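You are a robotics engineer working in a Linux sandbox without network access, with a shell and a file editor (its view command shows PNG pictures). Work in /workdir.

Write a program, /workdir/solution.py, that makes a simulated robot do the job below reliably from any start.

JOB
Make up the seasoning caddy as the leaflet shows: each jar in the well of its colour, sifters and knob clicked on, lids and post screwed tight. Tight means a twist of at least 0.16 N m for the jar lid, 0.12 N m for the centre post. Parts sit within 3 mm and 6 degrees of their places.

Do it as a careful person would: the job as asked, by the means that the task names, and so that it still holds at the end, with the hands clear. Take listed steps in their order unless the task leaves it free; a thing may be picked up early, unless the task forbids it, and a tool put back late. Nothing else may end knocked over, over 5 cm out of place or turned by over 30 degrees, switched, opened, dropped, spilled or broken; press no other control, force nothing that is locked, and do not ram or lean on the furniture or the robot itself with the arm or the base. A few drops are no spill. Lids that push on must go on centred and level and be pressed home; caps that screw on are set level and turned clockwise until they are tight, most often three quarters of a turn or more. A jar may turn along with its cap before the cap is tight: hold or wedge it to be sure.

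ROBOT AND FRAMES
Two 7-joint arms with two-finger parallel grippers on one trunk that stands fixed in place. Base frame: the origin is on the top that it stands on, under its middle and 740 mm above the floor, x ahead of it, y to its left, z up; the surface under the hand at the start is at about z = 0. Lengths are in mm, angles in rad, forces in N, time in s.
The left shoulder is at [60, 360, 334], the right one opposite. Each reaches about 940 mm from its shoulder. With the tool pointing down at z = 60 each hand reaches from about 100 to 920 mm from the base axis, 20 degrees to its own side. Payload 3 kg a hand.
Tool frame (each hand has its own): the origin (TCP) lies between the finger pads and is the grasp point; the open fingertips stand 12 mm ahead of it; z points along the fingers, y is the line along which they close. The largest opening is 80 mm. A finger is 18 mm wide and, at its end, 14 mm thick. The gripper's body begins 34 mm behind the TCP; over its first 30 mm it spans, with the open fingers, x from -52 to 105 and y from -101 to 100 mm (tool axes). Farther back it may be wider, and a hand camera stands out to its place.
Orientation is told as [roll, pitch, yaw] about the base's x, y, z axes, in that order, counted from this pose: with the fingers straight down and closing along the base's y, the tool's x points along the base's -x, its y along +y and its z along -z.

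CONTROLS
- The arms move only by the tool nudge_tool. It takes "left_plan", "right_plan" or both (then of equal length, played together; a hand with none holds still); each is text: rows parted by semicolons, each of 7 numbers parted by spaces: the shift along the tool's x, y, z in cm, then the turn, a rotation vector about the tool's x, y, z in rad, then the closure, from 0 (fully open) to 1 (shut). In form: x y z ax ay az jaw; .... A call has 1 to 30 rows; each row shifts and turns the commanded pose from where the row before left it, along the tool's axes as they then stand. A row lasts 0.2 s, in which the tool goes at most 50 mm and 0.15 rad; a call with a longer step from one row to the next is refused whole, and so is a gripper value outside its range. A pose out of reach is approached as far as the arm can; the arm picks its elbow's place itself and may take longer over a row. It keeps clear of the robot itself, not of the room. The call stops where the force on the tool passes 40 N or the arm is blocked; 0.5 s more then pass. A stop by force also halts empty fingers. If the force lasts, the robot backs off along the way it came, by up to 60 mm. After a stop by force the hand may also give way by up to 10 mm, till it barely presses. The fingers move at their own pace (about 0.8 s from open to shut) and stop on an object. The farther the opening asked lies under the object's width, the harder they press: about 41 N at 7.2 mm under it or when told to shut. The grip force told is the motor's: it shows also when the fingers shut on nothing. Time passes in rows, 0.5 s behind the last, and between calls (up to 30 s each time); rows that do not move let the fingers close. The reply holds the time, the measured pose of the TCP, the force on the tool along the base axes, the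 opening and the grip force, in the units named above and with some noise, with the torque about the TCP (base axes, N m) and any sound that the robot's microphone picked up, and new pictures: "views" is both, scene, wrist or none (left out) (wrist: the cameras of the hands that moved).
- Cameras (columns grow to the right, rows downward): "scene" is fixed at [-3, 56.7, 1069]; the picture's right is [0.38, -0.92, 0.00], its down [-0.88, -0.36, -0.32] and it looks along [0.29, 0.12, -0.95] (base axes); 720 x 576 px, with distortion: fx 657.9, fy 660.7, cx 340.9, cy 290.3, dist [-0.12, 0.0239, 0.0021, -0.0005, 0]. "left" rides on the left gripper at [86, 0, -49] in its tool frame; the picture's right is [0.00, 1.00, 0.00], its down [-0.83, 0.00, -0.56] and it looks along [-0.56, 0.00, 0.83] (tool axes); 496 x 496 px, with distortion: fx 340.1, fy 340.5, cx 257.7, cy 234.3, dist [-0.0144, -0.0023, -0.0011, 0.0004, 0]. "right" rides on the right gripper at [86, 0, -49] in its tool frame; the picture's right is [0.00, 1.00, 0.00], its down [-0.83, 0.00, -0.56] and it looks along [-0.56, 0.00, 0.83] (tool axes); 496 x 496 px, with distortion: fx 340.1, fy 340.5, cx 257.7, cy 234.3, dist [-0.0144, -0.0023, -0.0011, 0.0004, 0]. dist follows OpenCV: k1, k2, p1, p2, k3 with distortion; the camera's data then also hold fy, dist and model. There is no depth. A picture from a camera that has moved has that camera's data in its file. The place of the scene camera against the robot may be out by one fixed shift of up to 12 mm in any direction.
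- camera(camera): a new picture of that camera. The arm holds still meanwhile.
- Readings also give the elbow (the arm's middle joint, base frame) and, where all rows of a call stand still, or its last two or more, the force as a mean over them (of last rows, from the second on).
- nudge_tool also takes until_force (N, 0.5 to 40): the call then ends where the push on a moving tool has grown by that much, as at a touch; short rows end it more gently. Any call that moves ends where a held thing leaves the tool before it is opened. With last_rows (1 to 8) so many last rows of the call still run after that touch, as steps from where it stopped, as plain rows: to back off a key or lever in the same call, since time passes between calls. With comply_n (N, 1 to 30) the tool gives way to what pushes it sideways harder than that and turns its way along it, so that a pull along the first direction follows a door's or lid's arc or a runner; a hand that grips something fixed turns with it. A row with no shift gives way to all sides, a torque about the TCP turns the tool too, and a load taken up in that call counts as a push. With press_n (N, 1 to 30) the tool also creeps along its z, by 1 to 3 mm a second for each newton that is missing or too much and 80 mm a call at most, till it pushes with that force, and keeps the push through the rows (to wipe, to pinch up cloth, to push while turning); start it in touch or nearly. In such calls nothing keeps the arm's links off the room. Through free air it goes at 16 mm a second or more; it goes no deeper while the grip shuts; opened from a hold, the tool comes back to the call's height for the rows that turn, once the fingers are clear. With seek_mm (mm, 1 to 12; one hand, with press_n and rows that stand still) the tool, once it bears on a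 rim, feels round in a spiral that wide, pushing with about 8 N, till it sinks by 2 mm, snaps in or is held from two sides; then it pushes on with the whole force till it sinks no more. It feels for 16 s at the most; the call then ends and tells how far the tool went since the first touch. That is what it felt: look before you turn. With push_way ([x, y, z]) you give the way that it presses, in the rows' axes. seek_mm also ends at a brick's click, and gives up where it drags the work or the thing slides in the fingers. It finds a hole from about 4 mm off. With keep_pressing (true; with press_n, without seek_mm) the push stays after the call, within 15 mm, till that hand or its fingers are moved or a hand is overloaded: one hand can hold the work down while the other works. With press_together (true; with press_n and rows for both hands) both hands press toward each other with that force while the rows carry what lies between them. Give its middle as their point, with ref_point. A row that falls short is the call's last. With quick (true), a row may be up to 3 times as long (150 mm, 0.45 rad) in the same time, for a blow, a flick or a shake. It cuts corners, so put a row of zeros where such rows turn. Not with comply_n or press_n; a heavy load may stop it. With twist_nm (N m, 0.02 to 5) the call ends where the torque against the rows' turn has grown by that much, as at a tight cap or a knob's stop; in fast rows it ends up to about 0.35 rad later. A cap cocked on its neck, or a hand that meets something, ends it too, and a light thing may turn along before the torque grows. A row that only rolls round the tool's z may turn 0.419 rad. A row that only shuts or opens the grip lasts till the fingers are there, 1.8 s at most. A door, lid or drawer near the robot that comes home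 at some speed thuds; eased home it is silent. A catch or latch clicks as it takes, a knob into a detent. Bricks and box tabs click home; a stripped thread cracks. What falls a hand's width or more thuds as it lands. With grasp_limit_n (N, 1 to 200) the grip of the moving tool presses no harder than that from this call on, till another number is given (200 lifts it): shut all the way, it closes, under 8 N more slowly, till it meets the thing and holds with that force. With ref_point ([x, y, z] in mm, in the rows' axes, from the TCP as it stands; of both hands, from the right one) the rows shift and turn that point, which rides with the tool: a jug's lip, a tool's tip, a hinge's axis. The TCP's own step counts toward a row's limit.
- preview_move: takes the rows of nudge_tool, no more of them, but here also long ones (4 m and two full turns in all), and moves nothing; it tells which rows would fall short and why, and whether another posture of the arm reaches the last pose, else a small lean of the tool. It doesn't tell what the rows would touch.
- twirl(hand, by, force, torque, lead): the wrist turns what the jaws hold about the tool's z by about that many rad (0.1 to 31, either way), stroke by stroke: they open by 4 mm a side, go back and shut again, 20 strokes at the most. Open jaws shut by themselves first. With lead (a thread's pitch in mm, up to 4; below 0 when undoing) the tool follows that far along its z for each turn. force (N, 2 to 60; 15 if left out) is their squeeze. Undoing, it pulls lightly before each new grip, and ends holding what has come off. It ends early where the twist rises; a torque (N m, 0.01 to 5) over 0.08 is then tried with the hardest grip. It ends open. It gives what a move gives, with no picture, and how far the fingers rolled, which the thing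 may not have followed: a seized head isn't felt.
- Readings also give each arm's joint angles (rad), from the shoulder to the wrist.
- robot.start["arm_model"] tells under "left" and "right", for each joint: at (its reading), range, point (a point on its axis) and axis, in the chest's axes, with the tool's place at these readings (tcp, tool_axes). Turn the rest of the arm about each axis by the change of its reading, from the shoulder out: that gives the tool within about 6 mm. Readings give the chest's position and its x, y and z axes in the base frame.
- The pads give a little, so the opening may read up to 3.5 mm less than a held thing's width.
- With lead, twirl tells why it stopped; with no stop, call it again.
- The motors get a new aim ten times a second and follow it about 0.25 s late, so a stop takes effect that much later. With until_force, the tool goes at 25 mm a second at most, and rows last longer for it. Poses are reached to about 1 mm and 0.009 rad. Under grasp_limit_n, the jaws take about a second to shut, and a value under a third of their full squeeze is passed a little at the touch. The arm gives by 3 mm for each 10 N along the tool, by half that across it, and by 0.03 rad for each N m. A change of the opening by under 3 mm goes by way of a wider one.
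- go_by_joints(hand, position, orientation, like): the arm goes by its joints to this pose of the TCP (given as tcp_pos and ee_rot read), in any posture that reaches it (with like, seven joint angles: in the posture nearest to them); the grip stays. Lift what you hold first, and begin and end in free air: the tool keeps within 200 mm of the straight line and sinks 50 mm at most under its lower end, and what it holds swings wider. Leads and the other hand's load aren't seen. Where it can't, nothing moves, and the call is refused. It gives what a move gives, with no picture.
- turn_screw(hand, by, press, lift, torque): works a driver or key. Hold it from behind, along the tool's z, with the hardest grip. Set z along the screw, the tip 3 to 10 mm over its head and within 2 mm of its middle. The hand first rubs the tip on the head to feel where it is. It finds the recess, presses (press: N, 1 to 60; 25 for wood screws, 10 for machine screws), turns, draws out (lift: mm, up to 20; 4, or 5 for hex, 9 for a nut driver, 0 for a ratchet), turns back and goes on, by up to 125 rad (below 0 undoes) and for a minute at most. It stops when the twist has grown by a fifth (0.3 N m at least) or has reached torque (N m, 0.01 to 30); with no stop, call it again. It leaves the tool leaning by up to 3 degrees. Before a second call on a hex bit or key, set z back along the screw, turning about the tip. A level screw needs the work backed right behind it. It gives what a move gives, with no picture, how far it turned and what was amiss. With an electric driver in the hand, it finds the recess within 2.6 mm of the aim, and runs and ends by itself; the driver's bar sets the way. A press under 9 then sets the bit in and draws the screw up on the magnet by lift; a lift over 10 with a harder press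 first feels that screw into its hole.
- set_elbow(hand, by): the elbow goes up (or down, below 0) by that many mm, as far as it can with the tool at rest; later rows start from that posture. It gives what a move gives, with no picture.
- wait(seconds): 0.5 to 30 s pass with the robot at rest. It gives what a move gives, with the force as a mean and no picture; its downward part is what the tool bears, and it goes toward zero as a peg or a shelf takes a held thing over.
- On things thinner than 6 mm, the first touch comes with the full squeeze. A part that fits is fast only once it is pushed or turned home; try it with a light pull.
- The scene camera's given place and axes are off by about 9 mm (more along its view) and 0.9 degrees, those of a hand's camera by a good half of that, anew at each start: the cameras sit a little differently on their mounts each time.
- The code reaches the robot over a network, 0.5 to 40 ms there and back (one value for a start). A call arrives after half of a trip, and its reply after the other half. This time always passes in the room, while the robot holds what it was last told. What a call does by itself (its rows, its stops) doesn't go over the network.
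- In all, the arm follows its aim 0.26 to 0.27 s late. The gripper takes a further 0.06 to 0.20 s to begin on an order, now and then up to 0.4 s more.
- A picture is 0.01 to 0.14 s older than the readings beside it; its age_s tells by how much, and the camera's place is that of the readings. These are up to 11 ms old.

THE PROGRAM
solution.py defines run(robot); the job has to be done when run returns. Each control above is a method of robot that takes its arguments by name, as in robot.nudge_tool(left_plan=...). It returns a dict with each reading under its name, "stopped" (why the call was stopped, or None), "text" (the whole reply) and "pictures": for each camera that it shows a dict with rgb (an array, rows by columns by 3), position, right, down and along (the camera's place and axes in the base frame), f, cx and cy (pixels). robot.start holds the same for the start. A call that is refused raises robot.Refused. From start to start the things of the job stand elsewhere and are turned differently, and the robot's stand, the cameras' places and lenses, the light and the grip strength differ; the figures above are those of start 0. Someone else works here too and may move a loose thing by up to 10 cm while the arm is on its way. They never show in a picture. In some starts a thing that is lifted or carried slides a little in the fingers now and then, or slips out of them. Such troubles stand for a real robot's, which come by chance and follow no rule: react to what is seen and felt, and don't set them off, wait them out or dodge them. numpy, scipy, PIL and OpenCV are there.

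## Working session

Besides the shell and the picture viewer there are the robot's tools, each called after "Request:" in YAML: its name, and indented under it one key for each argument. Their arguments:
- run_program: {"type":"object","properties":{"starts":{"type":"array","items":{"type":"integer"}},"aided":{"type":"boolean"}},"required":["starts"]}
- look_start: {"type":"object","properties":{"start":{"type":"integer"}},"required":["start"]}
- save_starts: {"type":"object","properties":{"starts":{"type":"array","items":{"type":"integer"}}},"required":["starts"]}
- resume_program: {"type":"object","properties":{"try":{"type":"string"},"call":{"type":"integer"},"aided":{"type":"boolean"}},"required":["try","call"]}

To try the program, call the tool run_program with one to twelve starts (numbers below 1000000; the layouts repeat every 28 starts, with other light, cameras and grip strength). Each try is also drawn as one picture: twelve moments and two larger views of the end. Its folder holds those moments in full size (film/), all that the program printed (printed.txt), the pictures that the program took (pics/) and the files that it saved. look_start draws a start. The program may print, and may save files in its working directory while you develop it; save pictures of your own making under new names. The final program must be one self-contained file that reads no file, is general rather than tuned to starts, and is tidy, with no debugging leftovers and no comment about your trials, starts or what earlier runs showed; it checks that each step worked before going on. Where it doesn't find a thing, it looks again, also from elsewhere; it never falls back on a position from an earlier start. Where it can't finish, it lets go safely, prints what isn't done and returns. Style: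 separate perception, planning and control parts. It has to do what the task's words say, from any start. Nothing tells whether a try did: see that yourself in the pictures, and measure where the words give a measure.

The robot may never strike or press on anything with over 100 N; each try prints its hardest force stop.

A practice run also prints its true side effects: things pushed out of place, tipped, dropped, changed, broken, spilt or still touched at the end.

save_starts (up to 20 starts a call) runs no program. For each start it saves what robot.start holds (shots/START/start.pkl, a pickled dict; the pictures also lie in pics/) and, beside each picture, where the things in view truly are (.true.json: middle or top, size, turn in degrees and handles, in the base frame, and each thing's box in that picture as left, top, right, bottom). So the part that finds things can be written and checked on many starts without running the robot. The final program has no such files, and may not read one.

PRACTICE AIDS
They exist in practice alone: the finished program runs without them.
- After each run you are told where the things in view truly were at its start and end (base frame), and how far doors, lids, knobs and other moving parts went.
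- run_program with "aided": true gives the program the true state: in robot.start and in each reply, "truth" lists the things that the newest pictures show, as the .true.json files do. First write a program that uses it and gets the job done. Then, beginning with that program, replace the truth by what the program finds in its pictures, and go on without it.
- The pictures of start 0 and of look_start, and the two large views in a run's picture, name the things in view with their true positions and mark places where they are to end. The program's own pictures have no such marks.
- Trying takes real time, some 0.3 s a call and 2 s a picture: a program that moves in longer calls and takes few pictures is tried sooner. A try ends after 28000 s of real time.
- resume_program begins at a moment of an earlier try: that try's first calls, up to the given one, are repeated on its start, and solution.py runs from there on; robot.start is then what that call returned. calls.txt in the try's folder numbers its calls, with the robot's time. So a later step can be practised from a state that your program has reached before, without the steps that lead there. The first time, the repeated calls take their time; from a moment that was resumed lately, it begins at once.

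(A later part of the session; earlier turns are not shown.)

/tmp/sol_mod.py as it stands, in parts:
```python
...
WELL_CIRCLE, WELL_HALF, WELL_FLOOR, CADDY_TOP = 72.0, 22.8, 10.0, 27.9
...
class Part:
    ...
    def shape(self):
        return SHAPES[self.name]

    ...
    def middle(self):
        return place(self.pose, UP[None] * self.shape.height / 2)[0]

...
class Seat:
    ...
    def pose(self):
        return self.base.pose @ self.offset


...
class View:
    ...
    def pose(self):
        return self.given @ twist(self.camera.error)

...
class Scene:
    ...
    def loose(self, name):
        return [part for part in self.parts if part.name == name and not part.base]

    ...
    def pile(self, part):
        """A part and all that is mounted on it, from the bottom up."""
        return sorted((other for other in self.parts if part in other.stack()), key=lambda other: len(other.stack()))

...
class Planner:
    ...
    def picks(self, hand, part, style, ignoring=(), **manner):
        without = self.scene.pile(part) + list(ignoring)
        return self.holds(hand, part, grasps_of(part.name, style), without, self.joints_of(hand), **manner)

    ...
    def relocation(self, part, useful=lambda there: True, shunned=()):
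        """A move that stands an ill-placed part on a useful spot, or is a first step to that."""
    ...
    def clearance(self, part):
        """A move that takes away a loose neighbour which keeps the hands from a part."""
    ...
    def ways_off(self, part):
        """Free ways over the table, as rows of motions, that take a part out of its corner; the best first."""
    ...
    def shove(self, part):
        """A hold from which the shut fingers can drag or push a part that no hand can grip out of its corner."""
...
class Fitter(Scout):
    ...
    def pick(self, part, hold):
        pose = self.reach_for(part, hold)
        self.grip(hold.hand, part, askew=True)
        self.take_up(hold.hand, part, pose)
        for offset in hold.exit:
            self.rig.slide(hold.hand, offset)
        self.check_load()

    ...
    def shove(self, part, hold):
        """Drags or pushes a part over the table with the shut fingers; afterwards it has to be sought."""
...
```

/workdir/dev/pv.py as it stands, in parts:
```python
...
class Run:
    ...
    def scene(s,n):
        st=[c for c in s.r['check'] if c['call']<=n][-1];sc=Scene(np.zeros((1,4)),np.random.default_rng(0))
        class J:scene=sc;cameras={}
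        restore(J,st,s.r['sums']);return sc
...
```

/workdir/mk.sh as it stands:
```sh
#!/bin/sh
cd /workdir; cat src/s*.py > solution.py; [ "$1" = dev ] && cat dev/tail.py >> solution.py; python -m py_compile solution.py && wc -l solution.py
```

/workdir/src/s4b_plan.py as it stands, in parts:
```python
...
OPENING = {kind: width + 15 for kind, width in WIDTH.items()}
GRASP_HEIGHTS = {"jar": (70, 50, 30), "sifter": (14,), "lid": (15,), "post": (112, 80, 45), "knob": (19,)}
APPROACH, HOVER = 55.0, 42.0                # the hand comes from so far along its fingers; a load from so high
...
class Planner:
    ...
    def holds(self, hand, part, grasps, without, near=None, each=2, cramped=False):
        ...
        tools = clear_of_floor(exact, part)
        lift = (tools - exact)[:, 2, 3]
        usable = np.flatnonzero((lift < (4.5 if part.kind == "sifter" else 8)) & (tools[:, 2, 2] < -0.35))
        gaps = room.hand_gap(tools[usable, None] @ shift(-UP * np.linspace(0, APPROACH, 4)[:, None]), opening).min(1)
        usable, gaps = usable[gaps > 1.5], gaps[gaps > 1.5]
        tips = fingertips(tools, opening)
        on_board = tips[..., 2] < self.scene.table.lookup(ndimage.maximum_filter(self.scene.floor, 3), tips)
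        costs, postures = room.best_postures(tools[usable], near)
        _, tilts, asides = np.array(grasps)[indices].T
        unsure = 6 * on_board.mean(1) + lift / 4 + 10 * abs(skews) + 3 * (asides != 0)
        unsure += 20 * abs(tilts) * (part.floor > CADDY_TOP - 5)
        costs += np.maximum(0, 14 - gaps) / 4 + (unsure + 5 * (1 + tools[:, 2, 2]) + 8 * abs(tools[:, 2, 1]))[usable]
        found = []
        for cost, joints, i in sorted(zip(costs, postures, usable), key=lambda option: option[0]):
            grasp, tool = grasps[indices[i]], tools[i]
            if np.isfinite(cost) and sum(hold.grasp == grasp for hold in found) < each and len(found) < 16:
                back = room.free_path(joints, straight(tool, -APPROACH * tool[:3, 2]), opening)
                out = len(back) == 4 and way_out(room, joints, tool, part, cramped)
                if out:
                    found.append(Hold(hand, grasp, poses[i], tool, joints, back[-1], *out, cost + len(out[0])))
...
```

View /workdir/t4.png

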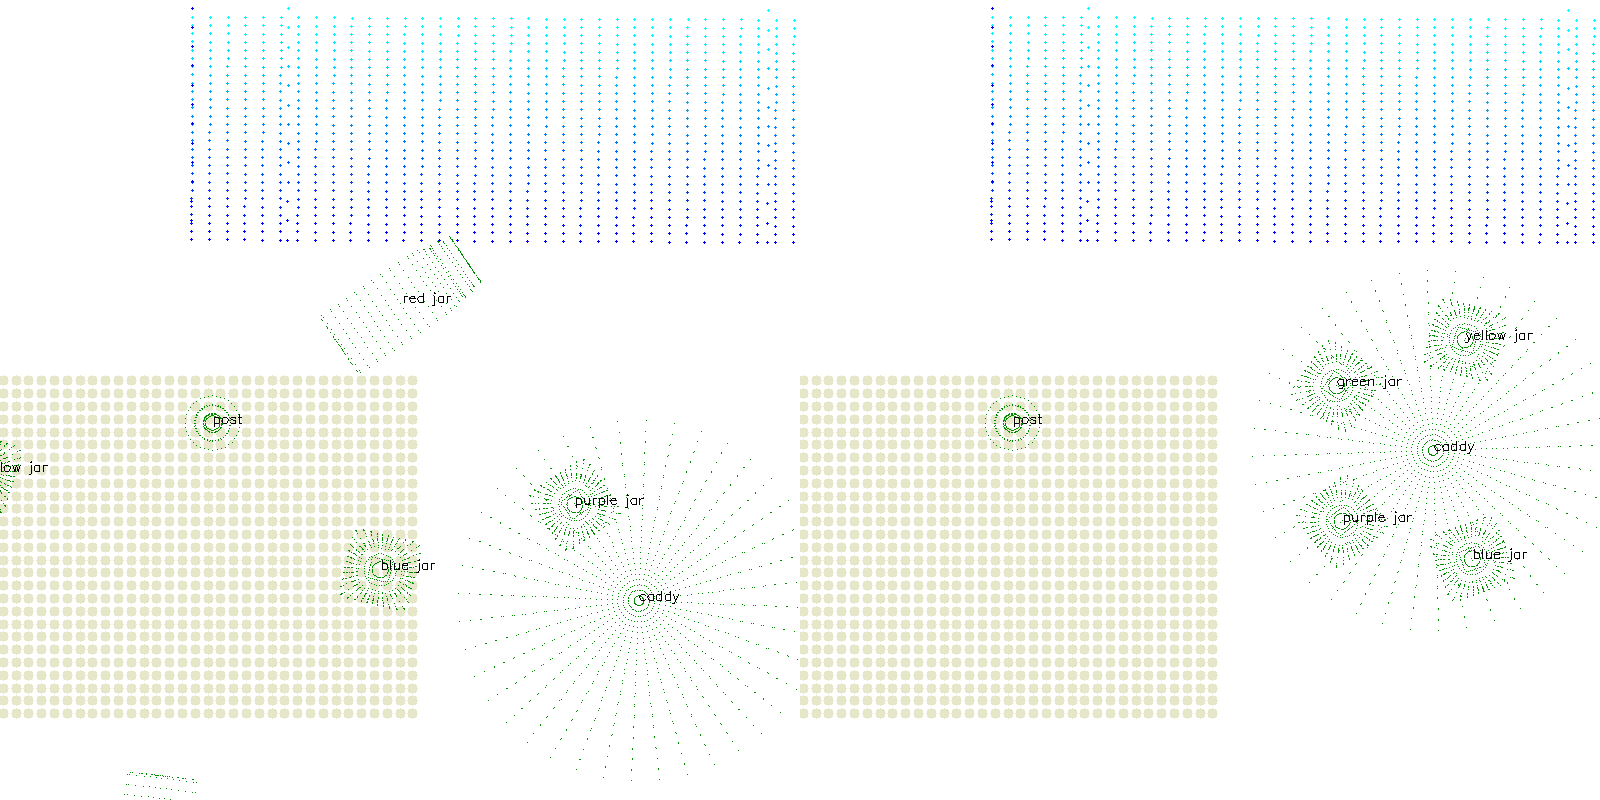

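```bash
cd /workdir; export OMP_NUM_THREADS=1 OPENBLAS_NUM_THREADS=1; grep "^MOVE\|^ADVANCE\|^FIND red" runs/045_start150/log.txt | head -14 | cut -c1-130; python - <<'E'
from dev.re import *
from dev.why import why
for call in (100,168):
    j=at('045_start150',call);p=j.scene.loose('red jar')[0];print('call',call,p.pose[:3,2])
    for st in('wide','low','across'):why(j,p,st,cramped=st!='wide')
    for ig in ('post','caddy'):
        q=[x for x in j.scene.parts if x.name==ig][0]
        print(' without',ig,[len(j.planner.picks('left',p,st,j.scene.pile(q),cramped=True)) for st in('low','across')])
    print('ways',[m[-1,:3,3].round() for m in j.planner.ways_off(p)]);h=j.planner.shove(p);print('shove',h and h.exit)
E
```

```text
FIND red jar [[461.0, 558.0, 22.0]]
ADVANCE jar at call 75
MOVE purple jar left from [445.2 890.1  47.7] to seat [334.5 450.7  10.1] cost 3.8
ADVANCE jar at call 94
MOVE blue jar left from [293.9 572.3  55.7] to seat [255.1 480.1  10.1] cost 6.5
ADVANCE jar at call 110
MOVE green jar left from [117.7 714.4  21.9] to table [124. 696.   0.] cost 6.6
ADVANCE jar at call 126
MOVE green jar left from [124.  696.   47.7] to seat [331.  366.1  10.2] cost 4.1
ADVANCE jar at call 140
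ADVANCE jar at call 151
MOVE yellow jar left from [355.3 822.7  55.7] to seat [437.5 394.3  10. ] cost 3.0
ADVANCE jar at call 168
ADVANCE jar at call 168
call 100 [ 0.56 -0.83  0.  ]
red jar wide [461. 559.  22.] lean 90.0 axis [ 0.56 -0.83  0.  ] radii [447, 1002]
   left n 44 down 8 gap 0 maxgap(ik) -22.1 ik 8 0 free 0 0 holds []
   right n 44 down 8 gap 0 maxgap(ik) None ik 0 0 free 0 0 holds []
red jar low [461. 559.  22.] lean 90.0 axis [ 0.56 -0.83  0.  ] radii [447, 1002]
   left n 516 down 90 gap 2 maxgap(ik) 9.8 ik 90 2 free 26 2 holds [np.float64(-1.2), np.float64(1.2)]
   right n 516 down 90 gap 2 maxgap(ik) None ik 0 0 free 0 0 holds []
red jar across [461. 559.  22.] lean 90.0 axis [ 0.56 -0.83  0.  ] radii [447, 1002]
   left n 192 down 48 gap 5 maxgap(ik) -0.4 ik 40 0 free 26 0 holds []
   right n 192 down 48 gap 5 maxgap(ik) None ik 0 0 free 0 0 holds []
 without post [2, 0]
 without caddy [2, 0]
ways []
shove NoneTraceback (most recent call last):
  File "<stdin>", line 4, in <module>
IndexError: list index out of range
```

```bash
cd /workdir; export OMP_NUM_THREADS=1 OPENBLAS_NUM_THREADS=1; cat > dev/e1.py <<'E'
from dev.ed import sub
sub('s4b_plan','''    is upside down.  Low grasps may be off the middle.
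''','''    is upside down.  Low grasps and those across may be off the middle.
''')
sub('s4b_plan','''        "across": (heights, [way * (np.pi / 2 + 0.3 * step) for way in (1, -1) for step in range(-3, 4)]),
''','''        "across": ((*heights, 18), [way * (np.pi / 2 + 0.2 * step) for way in (1, -1) for step in range(-5, 6)]),
''')
sub('s4b_plan','''    asides = np.array([0, 1, -1] if style == "low" else [0]) * (12.0 if shape.square else 6.0)
''','''    asides = np.array([0, 1, -1] if style in ("low", "across") else [0]) * (12.0 if shape.square else 6.0)
''')
E
python -m dev.e1; cat > dev/t9.py <<'E'
from dev.re import *
from dev.why import why
j0=at('045_start150',100);red=j0.scene.loose('red jar')[0]
for call in (100,140,168):
    j=at('045_start150',call)
    if not j.scene.loose('red jar'):j.scene.parts.append(Part('red jar',red.pose))
    p=j.scene.loose('red jar')[0];print('call',call,p.pose[:3,2])
    t=time.time();H=j.planner.picks('left',p,'across',cramped=True);print([(np.round(h.grasp,1).tolist(),round(h.cost,1),len(h.exit)) for h in H],time.time()-t)
    m=j.planner.relocation(p);print('reloc',m and (m.pick.grasp,m.puts[0].pose[:3,3]),time.time()-t)
    m=j.planner.clearance(p);print('clear',m and m.part.name,time.time()-t)
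    print('ways',[m[-1,:3,3].round() for m in j.planner.ways_off(p)]);h=j.planner.shove(p);print('shove',h and h.exit,time.time()-t)
E
python -m dev.t9
```

```text
call 100 [ 0.56 -0.83  0.  ]
[([18.0, 1.8, 0.0], np.float64(4.2), 1), ([18.0, 1.8, 12.0], np.float64(5.9), 1), ([30.0, 2.0, 0.0], np.float64(7.1), 1), ([30.0, 2.0, 12.0], np.float64(7.2), 1), ([18.0, 1.6, 12.0], np.float64(7.4), 1), ([30.0, 1.8, 12.0], np.float64(7.4), 1), ([30.0, -1.2, -12.0], np.float64(13.4), 1), ([30.0, 1.2, 12.0], np.float64(15.0), 1)] 0.5861196517944336
reloc (Grasp(height=18, tilt=1.5707963267948966, aside=np.float64(12.0)), array([294.89, 664.6 ,  29.9 ])) 3.645158290863037
clear post 7.169447422027588
ways [array([  0., 105.,   0.]), array([ -0., -60.,   0.]), array([  0., 165.,   0.]), array([  -0., -165.,    0.])]
shove [array([  0., 105.,   0.])] 10.893285751342773
call 140 [ 0.56 -0.83  0.  ]
[([18.0, 1.8, 0.0], np.float64(5.7), 1), ([18.0, 1.8, 12.0], np.float64(7.5), 1), ([30.0, 2.0, 0.0], np.float64(8.4), 1), ([30.0, 2.0, 12.0], np.float64(8.5), 1), ([18.0, 1.6, 12.0], np.float64(9.0), 1), ([30.0, 1.8, 12.0], np.float64(9.0), 1), ([30.0, -1.2, -12.0], np.float64(13.7), 1), ([30.0, 1.2, 12.0], np.float64(15.4), 1)] 0.4673476219177246
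reloc (Grasp(height=18, tilt=1.7707963267948965, aside=np.float64(0.0)), array([306.87, 695.16,  29.9 ])) 3.3545260429382324
clear post 5.86811375617981
ways [array([  0., 105.,   0.]), array([ -0., -60.,   0.]), array([  0., 165.,   0.])]
shove [array([  0., 105.,   0.])] 8.614055633544922
call 168 [ 0.56 -0.83  0.  ]
[([18.0, 1.8, 0.0], np.float64(4.5), 1), ([18.0, 1.8, 12.0], np.float64(6.2), 1), ([30.0, 2.0, 0.0], np.float64(7.2), 1), ([30.0, 2.0, 12.0], np.float64(7.2), 1), ([18.0, 1.6, 12.0], np.float64(7.7), 1), ([30.0, 1.8, 12.0], np.float64(7.7), 1)] 0.415433406829834
reloc (Grasp(height=18, tilt=1.7707963267948965, aside=np.float64(0.0)), array([298.87, 671.16,  29.9 ])) 2.1836767196655273
clear post 4.388647079467773
ways [array([ -0., -30.,   0.]), array([  0., 105.,   0.]), array([  0., 165.,   0.])]
shove [array([ -0., -30.,   0.])] 6.550960540771484
```

```bash
cd /workdir; export OMP_NUM_THREADS=1 OPENBLAS_NUM_THREADS=1; cat > dev/e1.py <<'E'
from dev.ed import sub
sub('s4b_plan','''((*heights, 18), [way''','''(heights, [way''')
sub('s4b_plan','''{"jar": (70, 50, 30),''','''{"jar": (70, 50, 30, 18),''')
sub('s4b_plan','''        _, tilts, asides = np.array(grasps)[indices].T
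''','''        heights, tilts, asides = np.array(grasps)[indices].T
''')
sub('s4b_plan','''        unsure += 20 * abs(tilts) * (part.floor > CADDY_TOP - 5)
''','''        unsure += 20 * abs(tilts) * (part.floor > CADDY_TOP - 5) + np.maximum(0, part.shape.height / 3 - heights) / 5
''')
E
python -m dev.e1; for s in 121 168 141 172 148 152; do echo "== $s"; grep "knob" runs/045_start$s/log.txt | grep -v "^HELD\|^ADV" | cut -c1-150; done; echo; grep -h "CONFIRM.*False" runs/045_*/log.txt | grep -v knob | cut -c1-190
```

```text
== 121
FIND knob [[428.0, 555.0, 16.0]]
MOVE knob left from [427.4 555.4  15.5] to table [380. 552.   8.] cost 3.8
CONFIRM knob False grades [0.42, 0.38] moved [0. 0. 0.] at [427.4 555.4  15.5] 
RECOVER the knob is not where it was
FIND knob [[429.0, 556.0, 19.0]]
MOVE knob left from [429.3 555.7  19.1] to table [380. 552.   8.] cost 3.4
CONFIRM knob True grades [0.68, 0.65, 0.69, 0.37] moved [ 0.   0.  -0.8] at [429.3 555.7  18.2] 
MOVE knob left from [380.  552.   22.5] to seat [310.1 210.1 153.5] cost 3.8
CONFIRM knob True grades [0.61, 0.62] moved [-0.8  0.6 -0. ] at [379.2 552.6  22.5] 
== 168
FIND knob [[318.0, 818.0, 14.0]]
MOVE knob left from [318.2 818.7  14.1] to hand () cost 1.5
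CONFIRM knob False grades [0.48, 0.49] moved [0. 0. 0.] at [318.2 818.7  14.1] 
RECOVER the knob is not where it was
FIND knob [[318.0, 819.0, 14.0]]
MOVE knob left from [318.1 818.9  14.1] to hand () cost 1.5
CONFIRM knob True grades [0.48, 0.48, 0.64, 0.63] moved [-0.  -0.2 -0.1] at [318.1 818.7  14. ] 
MOVE knob right from [252.   40.   22.5] to seat [363.7 308.4 153.3] cost 3.2
CONFIRM knob True grades [0.56, 0.53] moved [ 0.3 -0.   0. ] at [252.3  40.   22.5] err [ 0.3 -0.  -0.5] tilt 0:0
== 141
FIND knob [[196.0, 963.0, 19.0]]
MOVE knob left from [195.6 962.6  17.8] to table [156. 960.   0.] cost 2.9
CONFIRM knob False grades [0.35, 0.31] moved [0. 0. 0.] at [195.6 962.6  17.8] err [ 0.6 -0.4 -1.2] tilt 10:25
RECOVER the knob is not where it was
FIND knob [[196.0, 963.0, 19.0]]
MOVE knob left from [196.  963.   18.8] to table [156. 960.   0.] cost 2.8
CONFIRM knob True grades [0.24, 0.34, 0.26, 0.56, 0.23] moved [-1.2  0.7  0.1] at [194.9 963.7  18.9] err [-0.1  0.7 -0.1] tilt 16:25
RECOVER the knob lies otherwise than it seemed from afar
MOVE knob left from [194.9 963.7  18.9] to table [156. 960.   0.] cost 2.7
CONFIRM knob True grades [0.71, 0.7, 0.72, 0.39] moved [-0.  -0.2  0.7] at [194.9 963.5  19.5] err [-0.1  0.5  0.5] tilt 21:25
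MOVE knob left from [156.  960.   14.5] to seat [358.4 518.4 153.3] cost 2.9
CONFIRM knob False grades [0.14, 0.29] moved [0. 0. 0.] at [156.  960.   14.5] err [-1.  -5.  -0.5] tilt 0:0
RECOVER the knob is not where it was
FIND knob [[156.0, 965.0, 14.0]]
MOVE knob left from [156.1 965.2  14.5] to seat [358.4 518.4 153.3] cost 2.7
CONFIRM knob True grades [0.66, 0.59, 0.67, 0.65] moved [0.1 0.2 0. ] at [156.2 965.4  14.5] err [-0.8  0.4 -0.5] tilt 0:0
== 172
FIND knob [[63.0, 796.0, 14.0]]
MOVE knob left from [ 63.7 796.2  14.5] to seat [311.6 468.6 153.3] cost 7.4
CONFIRM knob False grades [0.62, 0.47] moved [0. 0. 0.] at [ 63.7 796.2  14.5] err [-0.3  0.2 -0.5] tilt 0:0
RECOVER the knob is not where it was
FIND knob [[64.0, 796.0, 15.0]]
MOVE knob left from [ 63.6 796.3  14.5] to seat [311.6 468.6 153.3] cost 7.5
CONFIRM knob True grades [0.58, 0.48, 0.59, 0.59] moved [ 0.  -0.2 -0. ] at [ 63.6 796.1  14.5] err [-0.4  0.1 -0.5] tilt 0:0
== 148
FIND knob [[428.0, 311.0, 16.0]]
MOVE knob left from [427.6 311.3  17.4] to table [372. 392.   8.] cost 3.3
CONFIRM knob True grades [0.42, 0.53, 0.63, 0.19] moved [ 1.3 -0.4  1. ] at [429.  310.8  18.4] 
RECOVER the knob lies otherwise than it seemed from afar
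MOVE knob left from [429.  310.8  18.4] to table [372. 392.   8.] cost 4.1
CONFIRM knob True grades [0.71, 0.71, 0.7, 0.14] moved [0.4 0.2 0.7] at [429.4 311.   19.1] 
MOVE knob left from [372.  392.   22.5] to seat [304.4 106.1 153.4] cost 6.6
CONFIRM knob True grades [0.74, 0.66] moved [-0.   0.7  0. ] at [372.  392.7  22.5] 
== 152
FIND knob [[213.0, 670.0, 22.0]]
MOVE knob left from [214.1 670.9  21.9] to table [244. 640.   8.] cost 3.3
CONFIRM knob True grades [0.59, 0.59, 0.56, 0.64, 0.51] moved [-0.1 -0.3  0.4] at [214.  670.7  22.3] err [ 0.  -0.3 -0.7] tilt 2:0
RECOVER the knob lies otherwise than it seemed from afar
MOVE knob left from [214.  670.7  22.3] to table [244. 640.   8.] cost 2.6
CONFIRM knob True grades [0.61, 0.59, 0.67, 0.05] moved [-0.1  0.3  0.6] at [213.9 670.9  22.9] err [-0.1 -0.1 -0.1] tilt 4:0
MOVE knob left from [244.  640.   22.5] to seat [329.3 228.  153.3] cost 4.3
CONFIRM knob True grades [0.64, 0.66] moved [ 0.2 -0.5 -0. ] at [244.2 639.5  22.5] err [ 0.2 -0.5 -0.5] tilt 0:0

CONFIRM sifter False grades [0.19, 0.07, 0.22, 0.07] moved [0. 0. 0.] at [ 460.  -136.     4.3] err [ 4.   5.  -0.7] tilt 180:0
CONFIRM red jar False grades [0.25, 0.03] moved [0. 0. 0.] at [284.  200.   55.7] err [-4.  -1.  -0.3] tilt 0:0
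CONFIRM sifter False grades [-0.23, -0.31, -0.11, -0.1] moved [0. 0. 0.] at [ 484.  -328.     4.3] err [ 2.  -7.  -0.7] tilt 180:0
CONFIRM lid False grades [-0.5, -0.52, -0.36, -0.39] moved [ 0.  0. -0.] at [336.1  77.1  18.2] err [-18.9  11.1  -0.8] tilt 180:0
CONFIRM lid False grades [-0.36, -0.38, -0.15, -0.17] moved [ 0. -0.  0.] at [338.2  12.9  18.2] err [-15.8  10.9  -0.8] tilt 180:0
CONFIRM lid False grades [-0.36, -0.38, -0.27, -0.28] moved [ 0.  0. -0.] at [240.   48.   18.3] err [-18.    6.   -0.7] tilt 180:0
CONFIRM lid False grades [-0.88, -0.96, -0.83, -0.87] moved [0. 0. 0.] at [243.  323.9  18.3] err [-30.   40.9  -0.7] tilt 0:0
CONFIRM purple jar False grades [0.25, 0.17] moved [0. 0. 0.] at [250.3 343.5  55.7] err [ 0.3 -2.5 -0.3] tilt 0:0
CONFIRM yellow jar False grades [-0.19, -0.24] moved [0. 0. 0.] at [108.  704.   47.7] err [ 5.   0.  -0.3] tilt 0:0
CONFIRM red jar False grades [0.18, 0.38] moved [0. 0. 0.] at [78.4 94.2 47.7] err [ 2.4 -1.8 -0.3] tilt 0:0
CONFIRM green jar False grades [-2.07, -2.07] moved [0. 0. 0.] at [468.  672.   21.9] err [ 53.  -74.   -0.1] tilt 90:90
CONFIRM purple jar False grades [-0.23, -0.23] moved [0. 0. 0.] at [148.  664.   47.7] err [ 7.   0.  -0.3] tilt 0:0
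CONFIRM yellow jar False grades [0.49, 0.19] moved [0. 0. 0.] at [383.6 731.1  55.6] err [-0.4  0.1 -0.4] tilt 0:0
CONFIRM red jar False grades [0.18, 0.14] moved [0. 0. 0.] at [141.3 751.   21.9] err [-0.7  0.  -6.1] tilt 90:90
CONFIRM red jar False grades [-0.05, -0.09] moved [0. 0. 0.] at [140.  752.   47.7] err [ 6.  -5.  -0.3] tilt 0:0
CONFIRM sifter False grades [-0.21, -0.22, -0.02, -0.0] moved [0. 0. 0.] at [268.   48.   12.3] err [-3.  -6.  -0.7] tilt 180:0
```

```bash
cd /workdir && cat dev/cfg.py && ./mk.sh dev && wc -l solution.py src/*.py && awk 'length>120' src/*.py | head; ls runs | tail -15
```

```text
2946 solution.py
  2946 solution.py
   147 src/s0_head.py
   235 src/s1_shapes.py
   205 src/s2a_view.py
   133 src/s2b_colour.py
   112 src/s2c_table.py
   156 src/s2d_parts.py
   236 src/s2e_scene.py
   359 src/s3_arm.py
    28 src/s4a_look.py
   428 src/s4b_plan.py
   140 src/s5_rig.py
   538 src/s6_skills.py
   113 src/s7_job.py
  5776 total
043_start171
043_start175
044_start105
045_start121
045_start123
045_start126
045_start141
045_start145
045_start148
045_start150
045_start152
045_start153
045_start167
045_start168
045_start172
```

Request:
run_program:
  starts: [150,156,158,159,162,178]
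  aided: true

```text
start 150: the program ran to its end; ended at 1341 s after 635 calls; force stops 0; side effects: none; picture: runs/046_start150/film.png
truly, at the start (base frame, mm): caddy base middle [275.0, 411.0, 20.0], turned -92.0 degrees; paprika jar middle [461.0, 558.0, 22.0], turned 34.0 degrees; turmeric jar middle [356.0, 823.0, 56.0], turned 73.0 degrees; oregano jar middle [117.0, 715.0, 22.0], turned 83.0 degrees; garlic jar middle [446.0, 891.0, 48.0], turned -79.0 degrees; pepper jar middle [294.0, 573.0, 56.0], turned 75.0 degrees; sifter middle [279.0, 80.0, 13.0], turned 85.0 degrees; jar lid middle [292.0, 241.0, 19.0], turned 65.0 degrees; sifter middle [74.0, 227.0, 5.0], turned -4.0 degrees; jar lid middle [343.0, -103.0, 11.0], turned -37.0 degrees; sifter middle [564.0, 120.0, 5.0], turned -147.0 degrees; sifter middle [366.0, 81.0, 13.0], turned 166.0 degrees; jar lid middle [165.0, 37.0, 11.0], turned 16.0 degrees; sifter middle [229.0, 9.0, 13.0], turned -90.0 degrees; jar lid middle [367.0, -15.0, 19.0], turned -72.0 degrees; centre post middle [386.0, 677.0, 77.0], turned -165.0 degrees
truly, at the end (base frame, mm): caddy base middle [377.0, 415.0, 20.0], turned 138.0 degrees; paprika jar middle [426.0, 469.0, 58.0], turned 44.0 degrees; turmeric jar middle [342.0, 478.0, 58.0], turned 116.0 degrees; oregano jar middle [307.0, 401.0, 58.0], turned 9.0 degrees; garlic jar middle [369.0, 344.0, 58.0], turned -10.0 degrees; pepper jar middle [443.0, 386.0, 58.0], turned -118.0 degrees; jar lid middle [369.0, 344.0, 100.0], turned 121.0 degrees; jar lid middle [426.0, 469.0, 100.0], turned -48.0 degrees; jar lid middle [307.0, 401.0, 100.0], turned -157.0 degrees; jar lid middle [443.0, 386.0, 100.0], turned 95.0 degrees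; jar lid middle [342.0, 478.0, 100.0], turned -44.0 degrees; centre post middle [377.0, 415.0, 97.0], turned -176.0 degrees; carrying knob middle [377.0, 415.0, 168.0], turned -8.0 degrees
lacking {}
Setback: the blue jar is not where it was
The caddy is made up.
t 1341.3 calls 635 cpu 262

start 156: the program ran to its end; ended at 1292 s after 603 calls; force stops 0; side effects: none; picture: runs/046_start156/film.png
truly, at the start (base frame, mm): caddy base middle [318.0, 312.0, 20.0], turned -91.0 degrees; paprika jar middle [417.0, 756.0, 56.0], turned -89.0 degrees; turmeric jar middle [549.0, 589.0, 48.0], turned -17.0 degrees; oregano jar middle [152.0, 698.0, 48.0], turned -91.0 degrees; garlic jar middle [238.0, 694.0, 56.0], turned -167.0 degrees; pepper jar middle [316.0, 721.0, 56.0], turned -56.0 degrees; sifter middle [278.0, 51.0, 13.0], turned -167.0 degrees; jar lid middle [203.0, -120.0, 19.0], turned 17.0 degrees; sifter middle [140.0, 186.0, 5.0], turned 171.0 degrees; jar lid middle [311.0, -203.0, 11.0], turned -64.0 degrees; sifter middle [510.0, 55.0, 5.0], turned 174.0 degrees; jar lid middle [328.0, -55.0, 19.0], turned 104.0 degrees; sifter middle [402.0, 88.0, 13.0], turned -173.0 degrees; jar lid middle [99.0, 10.0, 11.0], turned 122.0 degrees; sifter middle [174.0, 67.0, 5.0], turned -1.0 degrees; jar lid middle [415.0, -60.0, 19.0], turned 152.0 degrees
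truly, at the end (base frame, mm): caddy base middle [356.0, 307.0, 20.0], turned -42.0 degrees; paprika jar middle [307.0, 254.0, 58.0], turned -135.0 degrees; turmeric jar middle [392.0, 245.0, 58.0], turned -63.0 degrees; oregano jar middle [426.0, 323.0, 58.0], turned -171.0 degrees; garlic jar middle [363.0, 379.0, 58.0], turned -99.0 degrees; pepper jar middle [290.0, 336.0, 58.0], turned -117.0 degrees; jar lid middle [392.0, 245.0, 100.0], turned -44.0 degrees; jar lid middle [426.0, 323.0, 100.0], turned 177.0 degrees; jar lid middle [290.0, 336.0, 100.0], turned -88.0 degrees; jar lid middle [363.0, 379.0, 100.0], turned 121.0 degrees; jar lid middle [307.0, 254.0, 100.0], turned -26.0 degrees; centre post middle [356.0, 307.0, 97.0], turned 31.0 degrees; carrying knob middle [356.0, 307.0, 168.0], turned 131.0 degrees
lacking {}
Setback: the sifter is not where it was
Setback: the knob is not where it was
The caddy is made up.
t 1292.4 calls 603 cpu 302

start 158: the program ran to its end; ended at 1383 s after 667 calls; force stops 0; side effects: none; picture: runs/046_start158/film.png
truly, at the start (base frame, mm): caddy base middle [335.0, 418.0, 20.0], turned -89.0 degrees; paprika jar middle [490.0, 834.0, 22.0], turned -3.0 degrees; turmeric jar middle [267.0, 962.0, 48.0], turned -145.0 degrees; oregano jar middle [210.0, 888.0, 52.0], turned -45.0 degrees; garlic jar middle [110.0, 646.0, 48.0], turned 62.0 degrees; pepper jar middle [382.0, 588.0, 56.0], turned -99.0 degrees; sifter middle [270.0, 222.0, 13.0], turned 138.0 degrees; jar lid middle [140.0, 219.0, 11.0], turned -105.0 degrees; sifter middle [29.0, 174.0, 5.0], turned 2.0 degrees; jar lid middle [208.0, -102.0, 11.0], turned 158.0 degrees; sifter middle [492.0, 138.0, 5.0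], turned 75.0 degrees; jar lid middle [194.0, 31.0, 17.0], turned 85.0 degrees; sifter middle [426.0, 215.0, 10.0], turned 9.0 degrees; jar lid middle [404.0, -39.0, 17.0], turned 130.0 degrees; sifter middle [318.0, 115.0, 13.0], turned -61.0 degrees; jar lid middle [349.0, 41.0, 19.0], turned -21.0 degrees
truly, at the end (base frame, mm): caddy base middle [379.0, 403.0, 20.0], turned -159.0 degrees; paprika jar middle [353.0, 470.0, 58.0], turned -161.0 degrees; turmeric jar middle [307.0, 399.0, 58.0], turned 180.0 degrees; oregano jar middle [360.0, 333.0, 58.0], turned 163.0 degrees; garlic jar middle [439.0, 364.0, 58.0], turned -35.0 degrees; pepper jar middle [434.0, 448.0, 58.0], turned -144.0 degrees; jar lid middle [307.0, 399.0, 100.0], turned -123.0 degrees; jar lid middle [360.0, 333.0, 100.0], turned 65.0 degrees; jar lid middle [353.0, 470.0, 100.0], turned 28.0 degrees; jar lid middle [434.0, 448.0, 100.0], turned 90.0 degrees; jar lid middle [439.0, 364.0, 100.0], turned -61.0 degrees; centre post middle [379.0, 403.0, 97.0], turned -72.0 degrees; carrying knob middle [379.0, 403.0, 168.0], turned -159.0 degrees
lacking {}
Setback: the lid lies otherwise than it seemed from afar
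Setback: the knob lies otherwise than it seemed from afar
The caddy is made up.
t 1383.4 calls 667 cpu 274

start 159: the program ran to its end; ended at 1439 s after 660 calls; force stops 1, the hardest at 46 N; side effects: none; picture: runs/046_start159/film.png
truly, at the start (base frame, mm): caddy base middle [310.0, 10.0, 20.0], turned -90.0 degrees; paprika jar middle [256.0, 213.0, 56.0], turned 61.0 degrees; turmeric jar middle [111.0, 231.0, 48.0], turned -95.0 degrees; oregano jar middle [475.0, 332.0, 22.0], turned -57.0 degrees; garlic jar middle [241.0, 422.0, 56.0], turned -36.0 degrees; sifter middle [118.0, 53.0, 5.0], turned 106.0 degrees; jar lid middle [345.0, -225.0, 19.0], turned -88.0 degrees; sifter middle [50.0, -211.0, 5.0], turned 174.0 degrees; jar lid middle [405.0, -368.0, 19.0], turned -118.0 degrees; sifter middle [521.0, -217.0, 5.0], turned -115.0 degrees; jar lid middle [118.0, -207.0, 11.0], turned -63.0 degrees; sifter middle [236.0, -181.0, 13.0], turned 86.0 degrees; jar lid middle [422.0, -222.0, 18.0], turned -176.0 degrees; sifter middle [414.0, -499.0, 5.0], turned -98.0 degrees; jar lid middle [277.0, -336.0, 19.0], turned 159.0 degrees; centre post middle [220.0, 297.0, 77.0], turned -150.0 degrees
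truly, at the end (base frame, mm): caddy base middle [310.0, 12.0, 20.0], turned -92.0 degrees; paprika jar middle [238.0, 15.0, 58.0], turned -4.0 degrees; turmeric jar middle [286.0, -56.0, 58.0], turned -112.0 degrees; oregano jar middle [367.0, -32.0, 58.0], turned 50.0 degrees; garlic jar middle [370.0, 53.0, 58.0], turned -148.0 degrees; pepper jar middle [290.0, 82.0, 58.0], turned 104.0 degrees; jar lid middle [367.0, -32.0, 100.0], turned -138.0 degrees; jar lid middle [238.0, 15.0, 100.0], turned -110.0 degrees; jar lid middle [370.0, 53.0, 100.0], turned -54.0 degrees; jar lid middle [290.0, 82.0, 100.0], turned 18.0 degrees; jar lid middle [286.0, -56.0, 100.0], turned 162.0 degrees; centre post middle [310.0, 12.0, 97.0], turned -142.0 degrees; carrying knob middle [310.0, 12.0, 168.0], turned -131.0 degrees
lacking {}
Setback: the right arm fell short of its aim
The caddy is made up.
t 1439.0 calls 660 cpu 311

start 162: the program ran to its end; ended at 1263 s after 611 calls; force stops 0; side effects: none; picture: runs/046_start162/film.png
truly, at the start (base frame, mm): caddy base middle [284.0, 412.0, 20.0], turned 91.0 degrees; paprika jar middle [133.0, 703.0, 48.0], turned -43.0 degrees; turmeric jar middle [85.0, 565.0, 48.0], turned -64.0 degrees; oregano jar middle [340.0, 667.0, 56.0], turned 157.0 degrees; garlic jar middle [290.0, 758.0, 56.0], turned -123.0 degrees; pepper jar middle [371.0, 767.0, 56.0], turned 115.0 degrees; jar lid middle [94.0, 55.0, 11.0], turned 16.0 degrees; sifter middle [478.0, 10.0, 5.0], turned 76.0 degrees; sifter middle [405.0, 235.0, 13.0], turned 41.0 degrees; jar lid middle [376.0, 96.0, 19.0], turned -59.0 degrees; sifter middle [253.0, 87.0, 13.0], turned -15.0 degrees; jar lid middle [293.0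, -92.0, 11.0], turned 101.0 degrees; sifter middle [232.0, 7.0, 13.0], turned -118.0 degrees; jar lid middle [242.0, 159.0, 19.0], turned 0.0 degrees; centre post middle [228.0, 773.0, 77.0], turned 94.0 degrees; carrying knob middle [338.0, 606.0, 23.0], turned -93.0 degrees
truly, at the end (base frame, mm): caddy base middle [356.0, 433.0, 20.0], turned -84.0 degrees; paprika jar middle [284.0, 426.0, 58.0], turned 93.0 degrees; turmeric jar middle [341.0, 363.0, 58.0], turned 75.0 degrees; oregano jar middle [418.0, 397.0, 58.0], turned 56.0 degrees; garlic jar middle [410.0, 481.0, 58.0], turned -51.0 degrees; pepper jar middle [327.0, 499.0, 58.0], turned -69.0 degrees; jar lid middle [327.0, 499.0, 100.0], turned 14.0 degrees; jar lid middle [410.0, 481.0, 100.0], turned -55.0 degrees; jar lid middle [284.0, 426.0, 100.0], turned 106.0 degrees; jar lid middle [341.0, 363.0, 100.0], turned -32.0 degrees; jar lid middle [418.0, 397.0, 100.0], turned 9.0 degrees; centre post middle [356.0, 433.0, 97.0], turned -44.0 degrees; carrying knob middle [356.0, 433.0, 168.0], turned -83.0 degrees
lacking {}
The caddy is made up.
t 1262.8 calls 611 cpu 233

start 178: the program ran to its end; ended at 1324 s after 631 calls; force stops 0; side effects: none; picture: runs/046_start178/film.png
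truly, at the start (base frame, mm): caddy base middle [275.0, 411.0, 20.0], turned -92.0 degrees; paprika jar middle [462.0, 558.0, 22.0], turned 34.0 degrees; turmeric jar middle [356.0, 823.0, 56.0], turned 73.0 degrees; oregano jar middle [117.0, 715.0, 22.0], turned 83.0 degrees; pepper jar middle [294.0, 573.0, 56.0], turned 75.0 degrees; sifter middle [279.0, 80.0, 13.0], turned 85.0 degrees; jar lid middle [292.0, 241.0, 19.0], turned 65.0 degrees; sifter middle [74.0, 227.0, 5.0], turned -4.0 degrees; jar lid middle [343.0, -104.0, 11.0], turned -37.0 degrees; sifter middle [564.0, 120.0, 5.0], turned -147.0 degrees; sifter middle [366.0, 81.0, 13.0], turned 166.0 degrees; jar lid middle [165.0, 37.0, 11.0], turned 16.0 degrees; sifter middle [229.0, 9.0, 13.0], turned -90.0 degrees; jar lid middle [367.0, -15.0, 19.0], turned -72.0 degrees; centre post middle [386.0, 677.0, 77.0], turned -166.0 degrees; carrying knob middle [116.0, 825.0, 15.0], turned 3.0 degrees
truly, at the end (base frame, mm): caddy base middle [373.0, 405.0, 20.0], turned -22.0 degrees; paprika jar middle [346.0, 339.0, 58.0], turned -115.0 degrees; turmeric jar middle [428.0, 359.0, 58.0], turned -43.0 degrees; oregano jar middle [434.0, 443.0, 58.0], turned -151.0 degrees; garlic jar middle [356.0, 475.0, 58.0], turned -169.0 degrees; pepper jar middle [301.0, 411.0, 58.0], turned 83.0 degrees; jar lid middle [346.0, 339.0, 100.0], turned 151.0 degrees; jar lid middle [356.0, 475.0, 100.0], turned 96.0 degrees; jar lid middle [301.0, 411.0, 100.0], turned 113.0 degrees; jar lid middle [428.0, 359.0, 100.0], turned 132.0 degrees; jar lid middle [434.0, 443.0, 100.0], turned -34.0 degrees; centre post middle [373.0, 405.0, 97.0], turned 166.0 degrees; carrying knob middle [373.0, 405.0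, 168.0], turned -35.0 degrees
lacking {}
Setback: the knob is not where it was
The caddy is made up.
t 1324.5 calls 631 cpu 254
```

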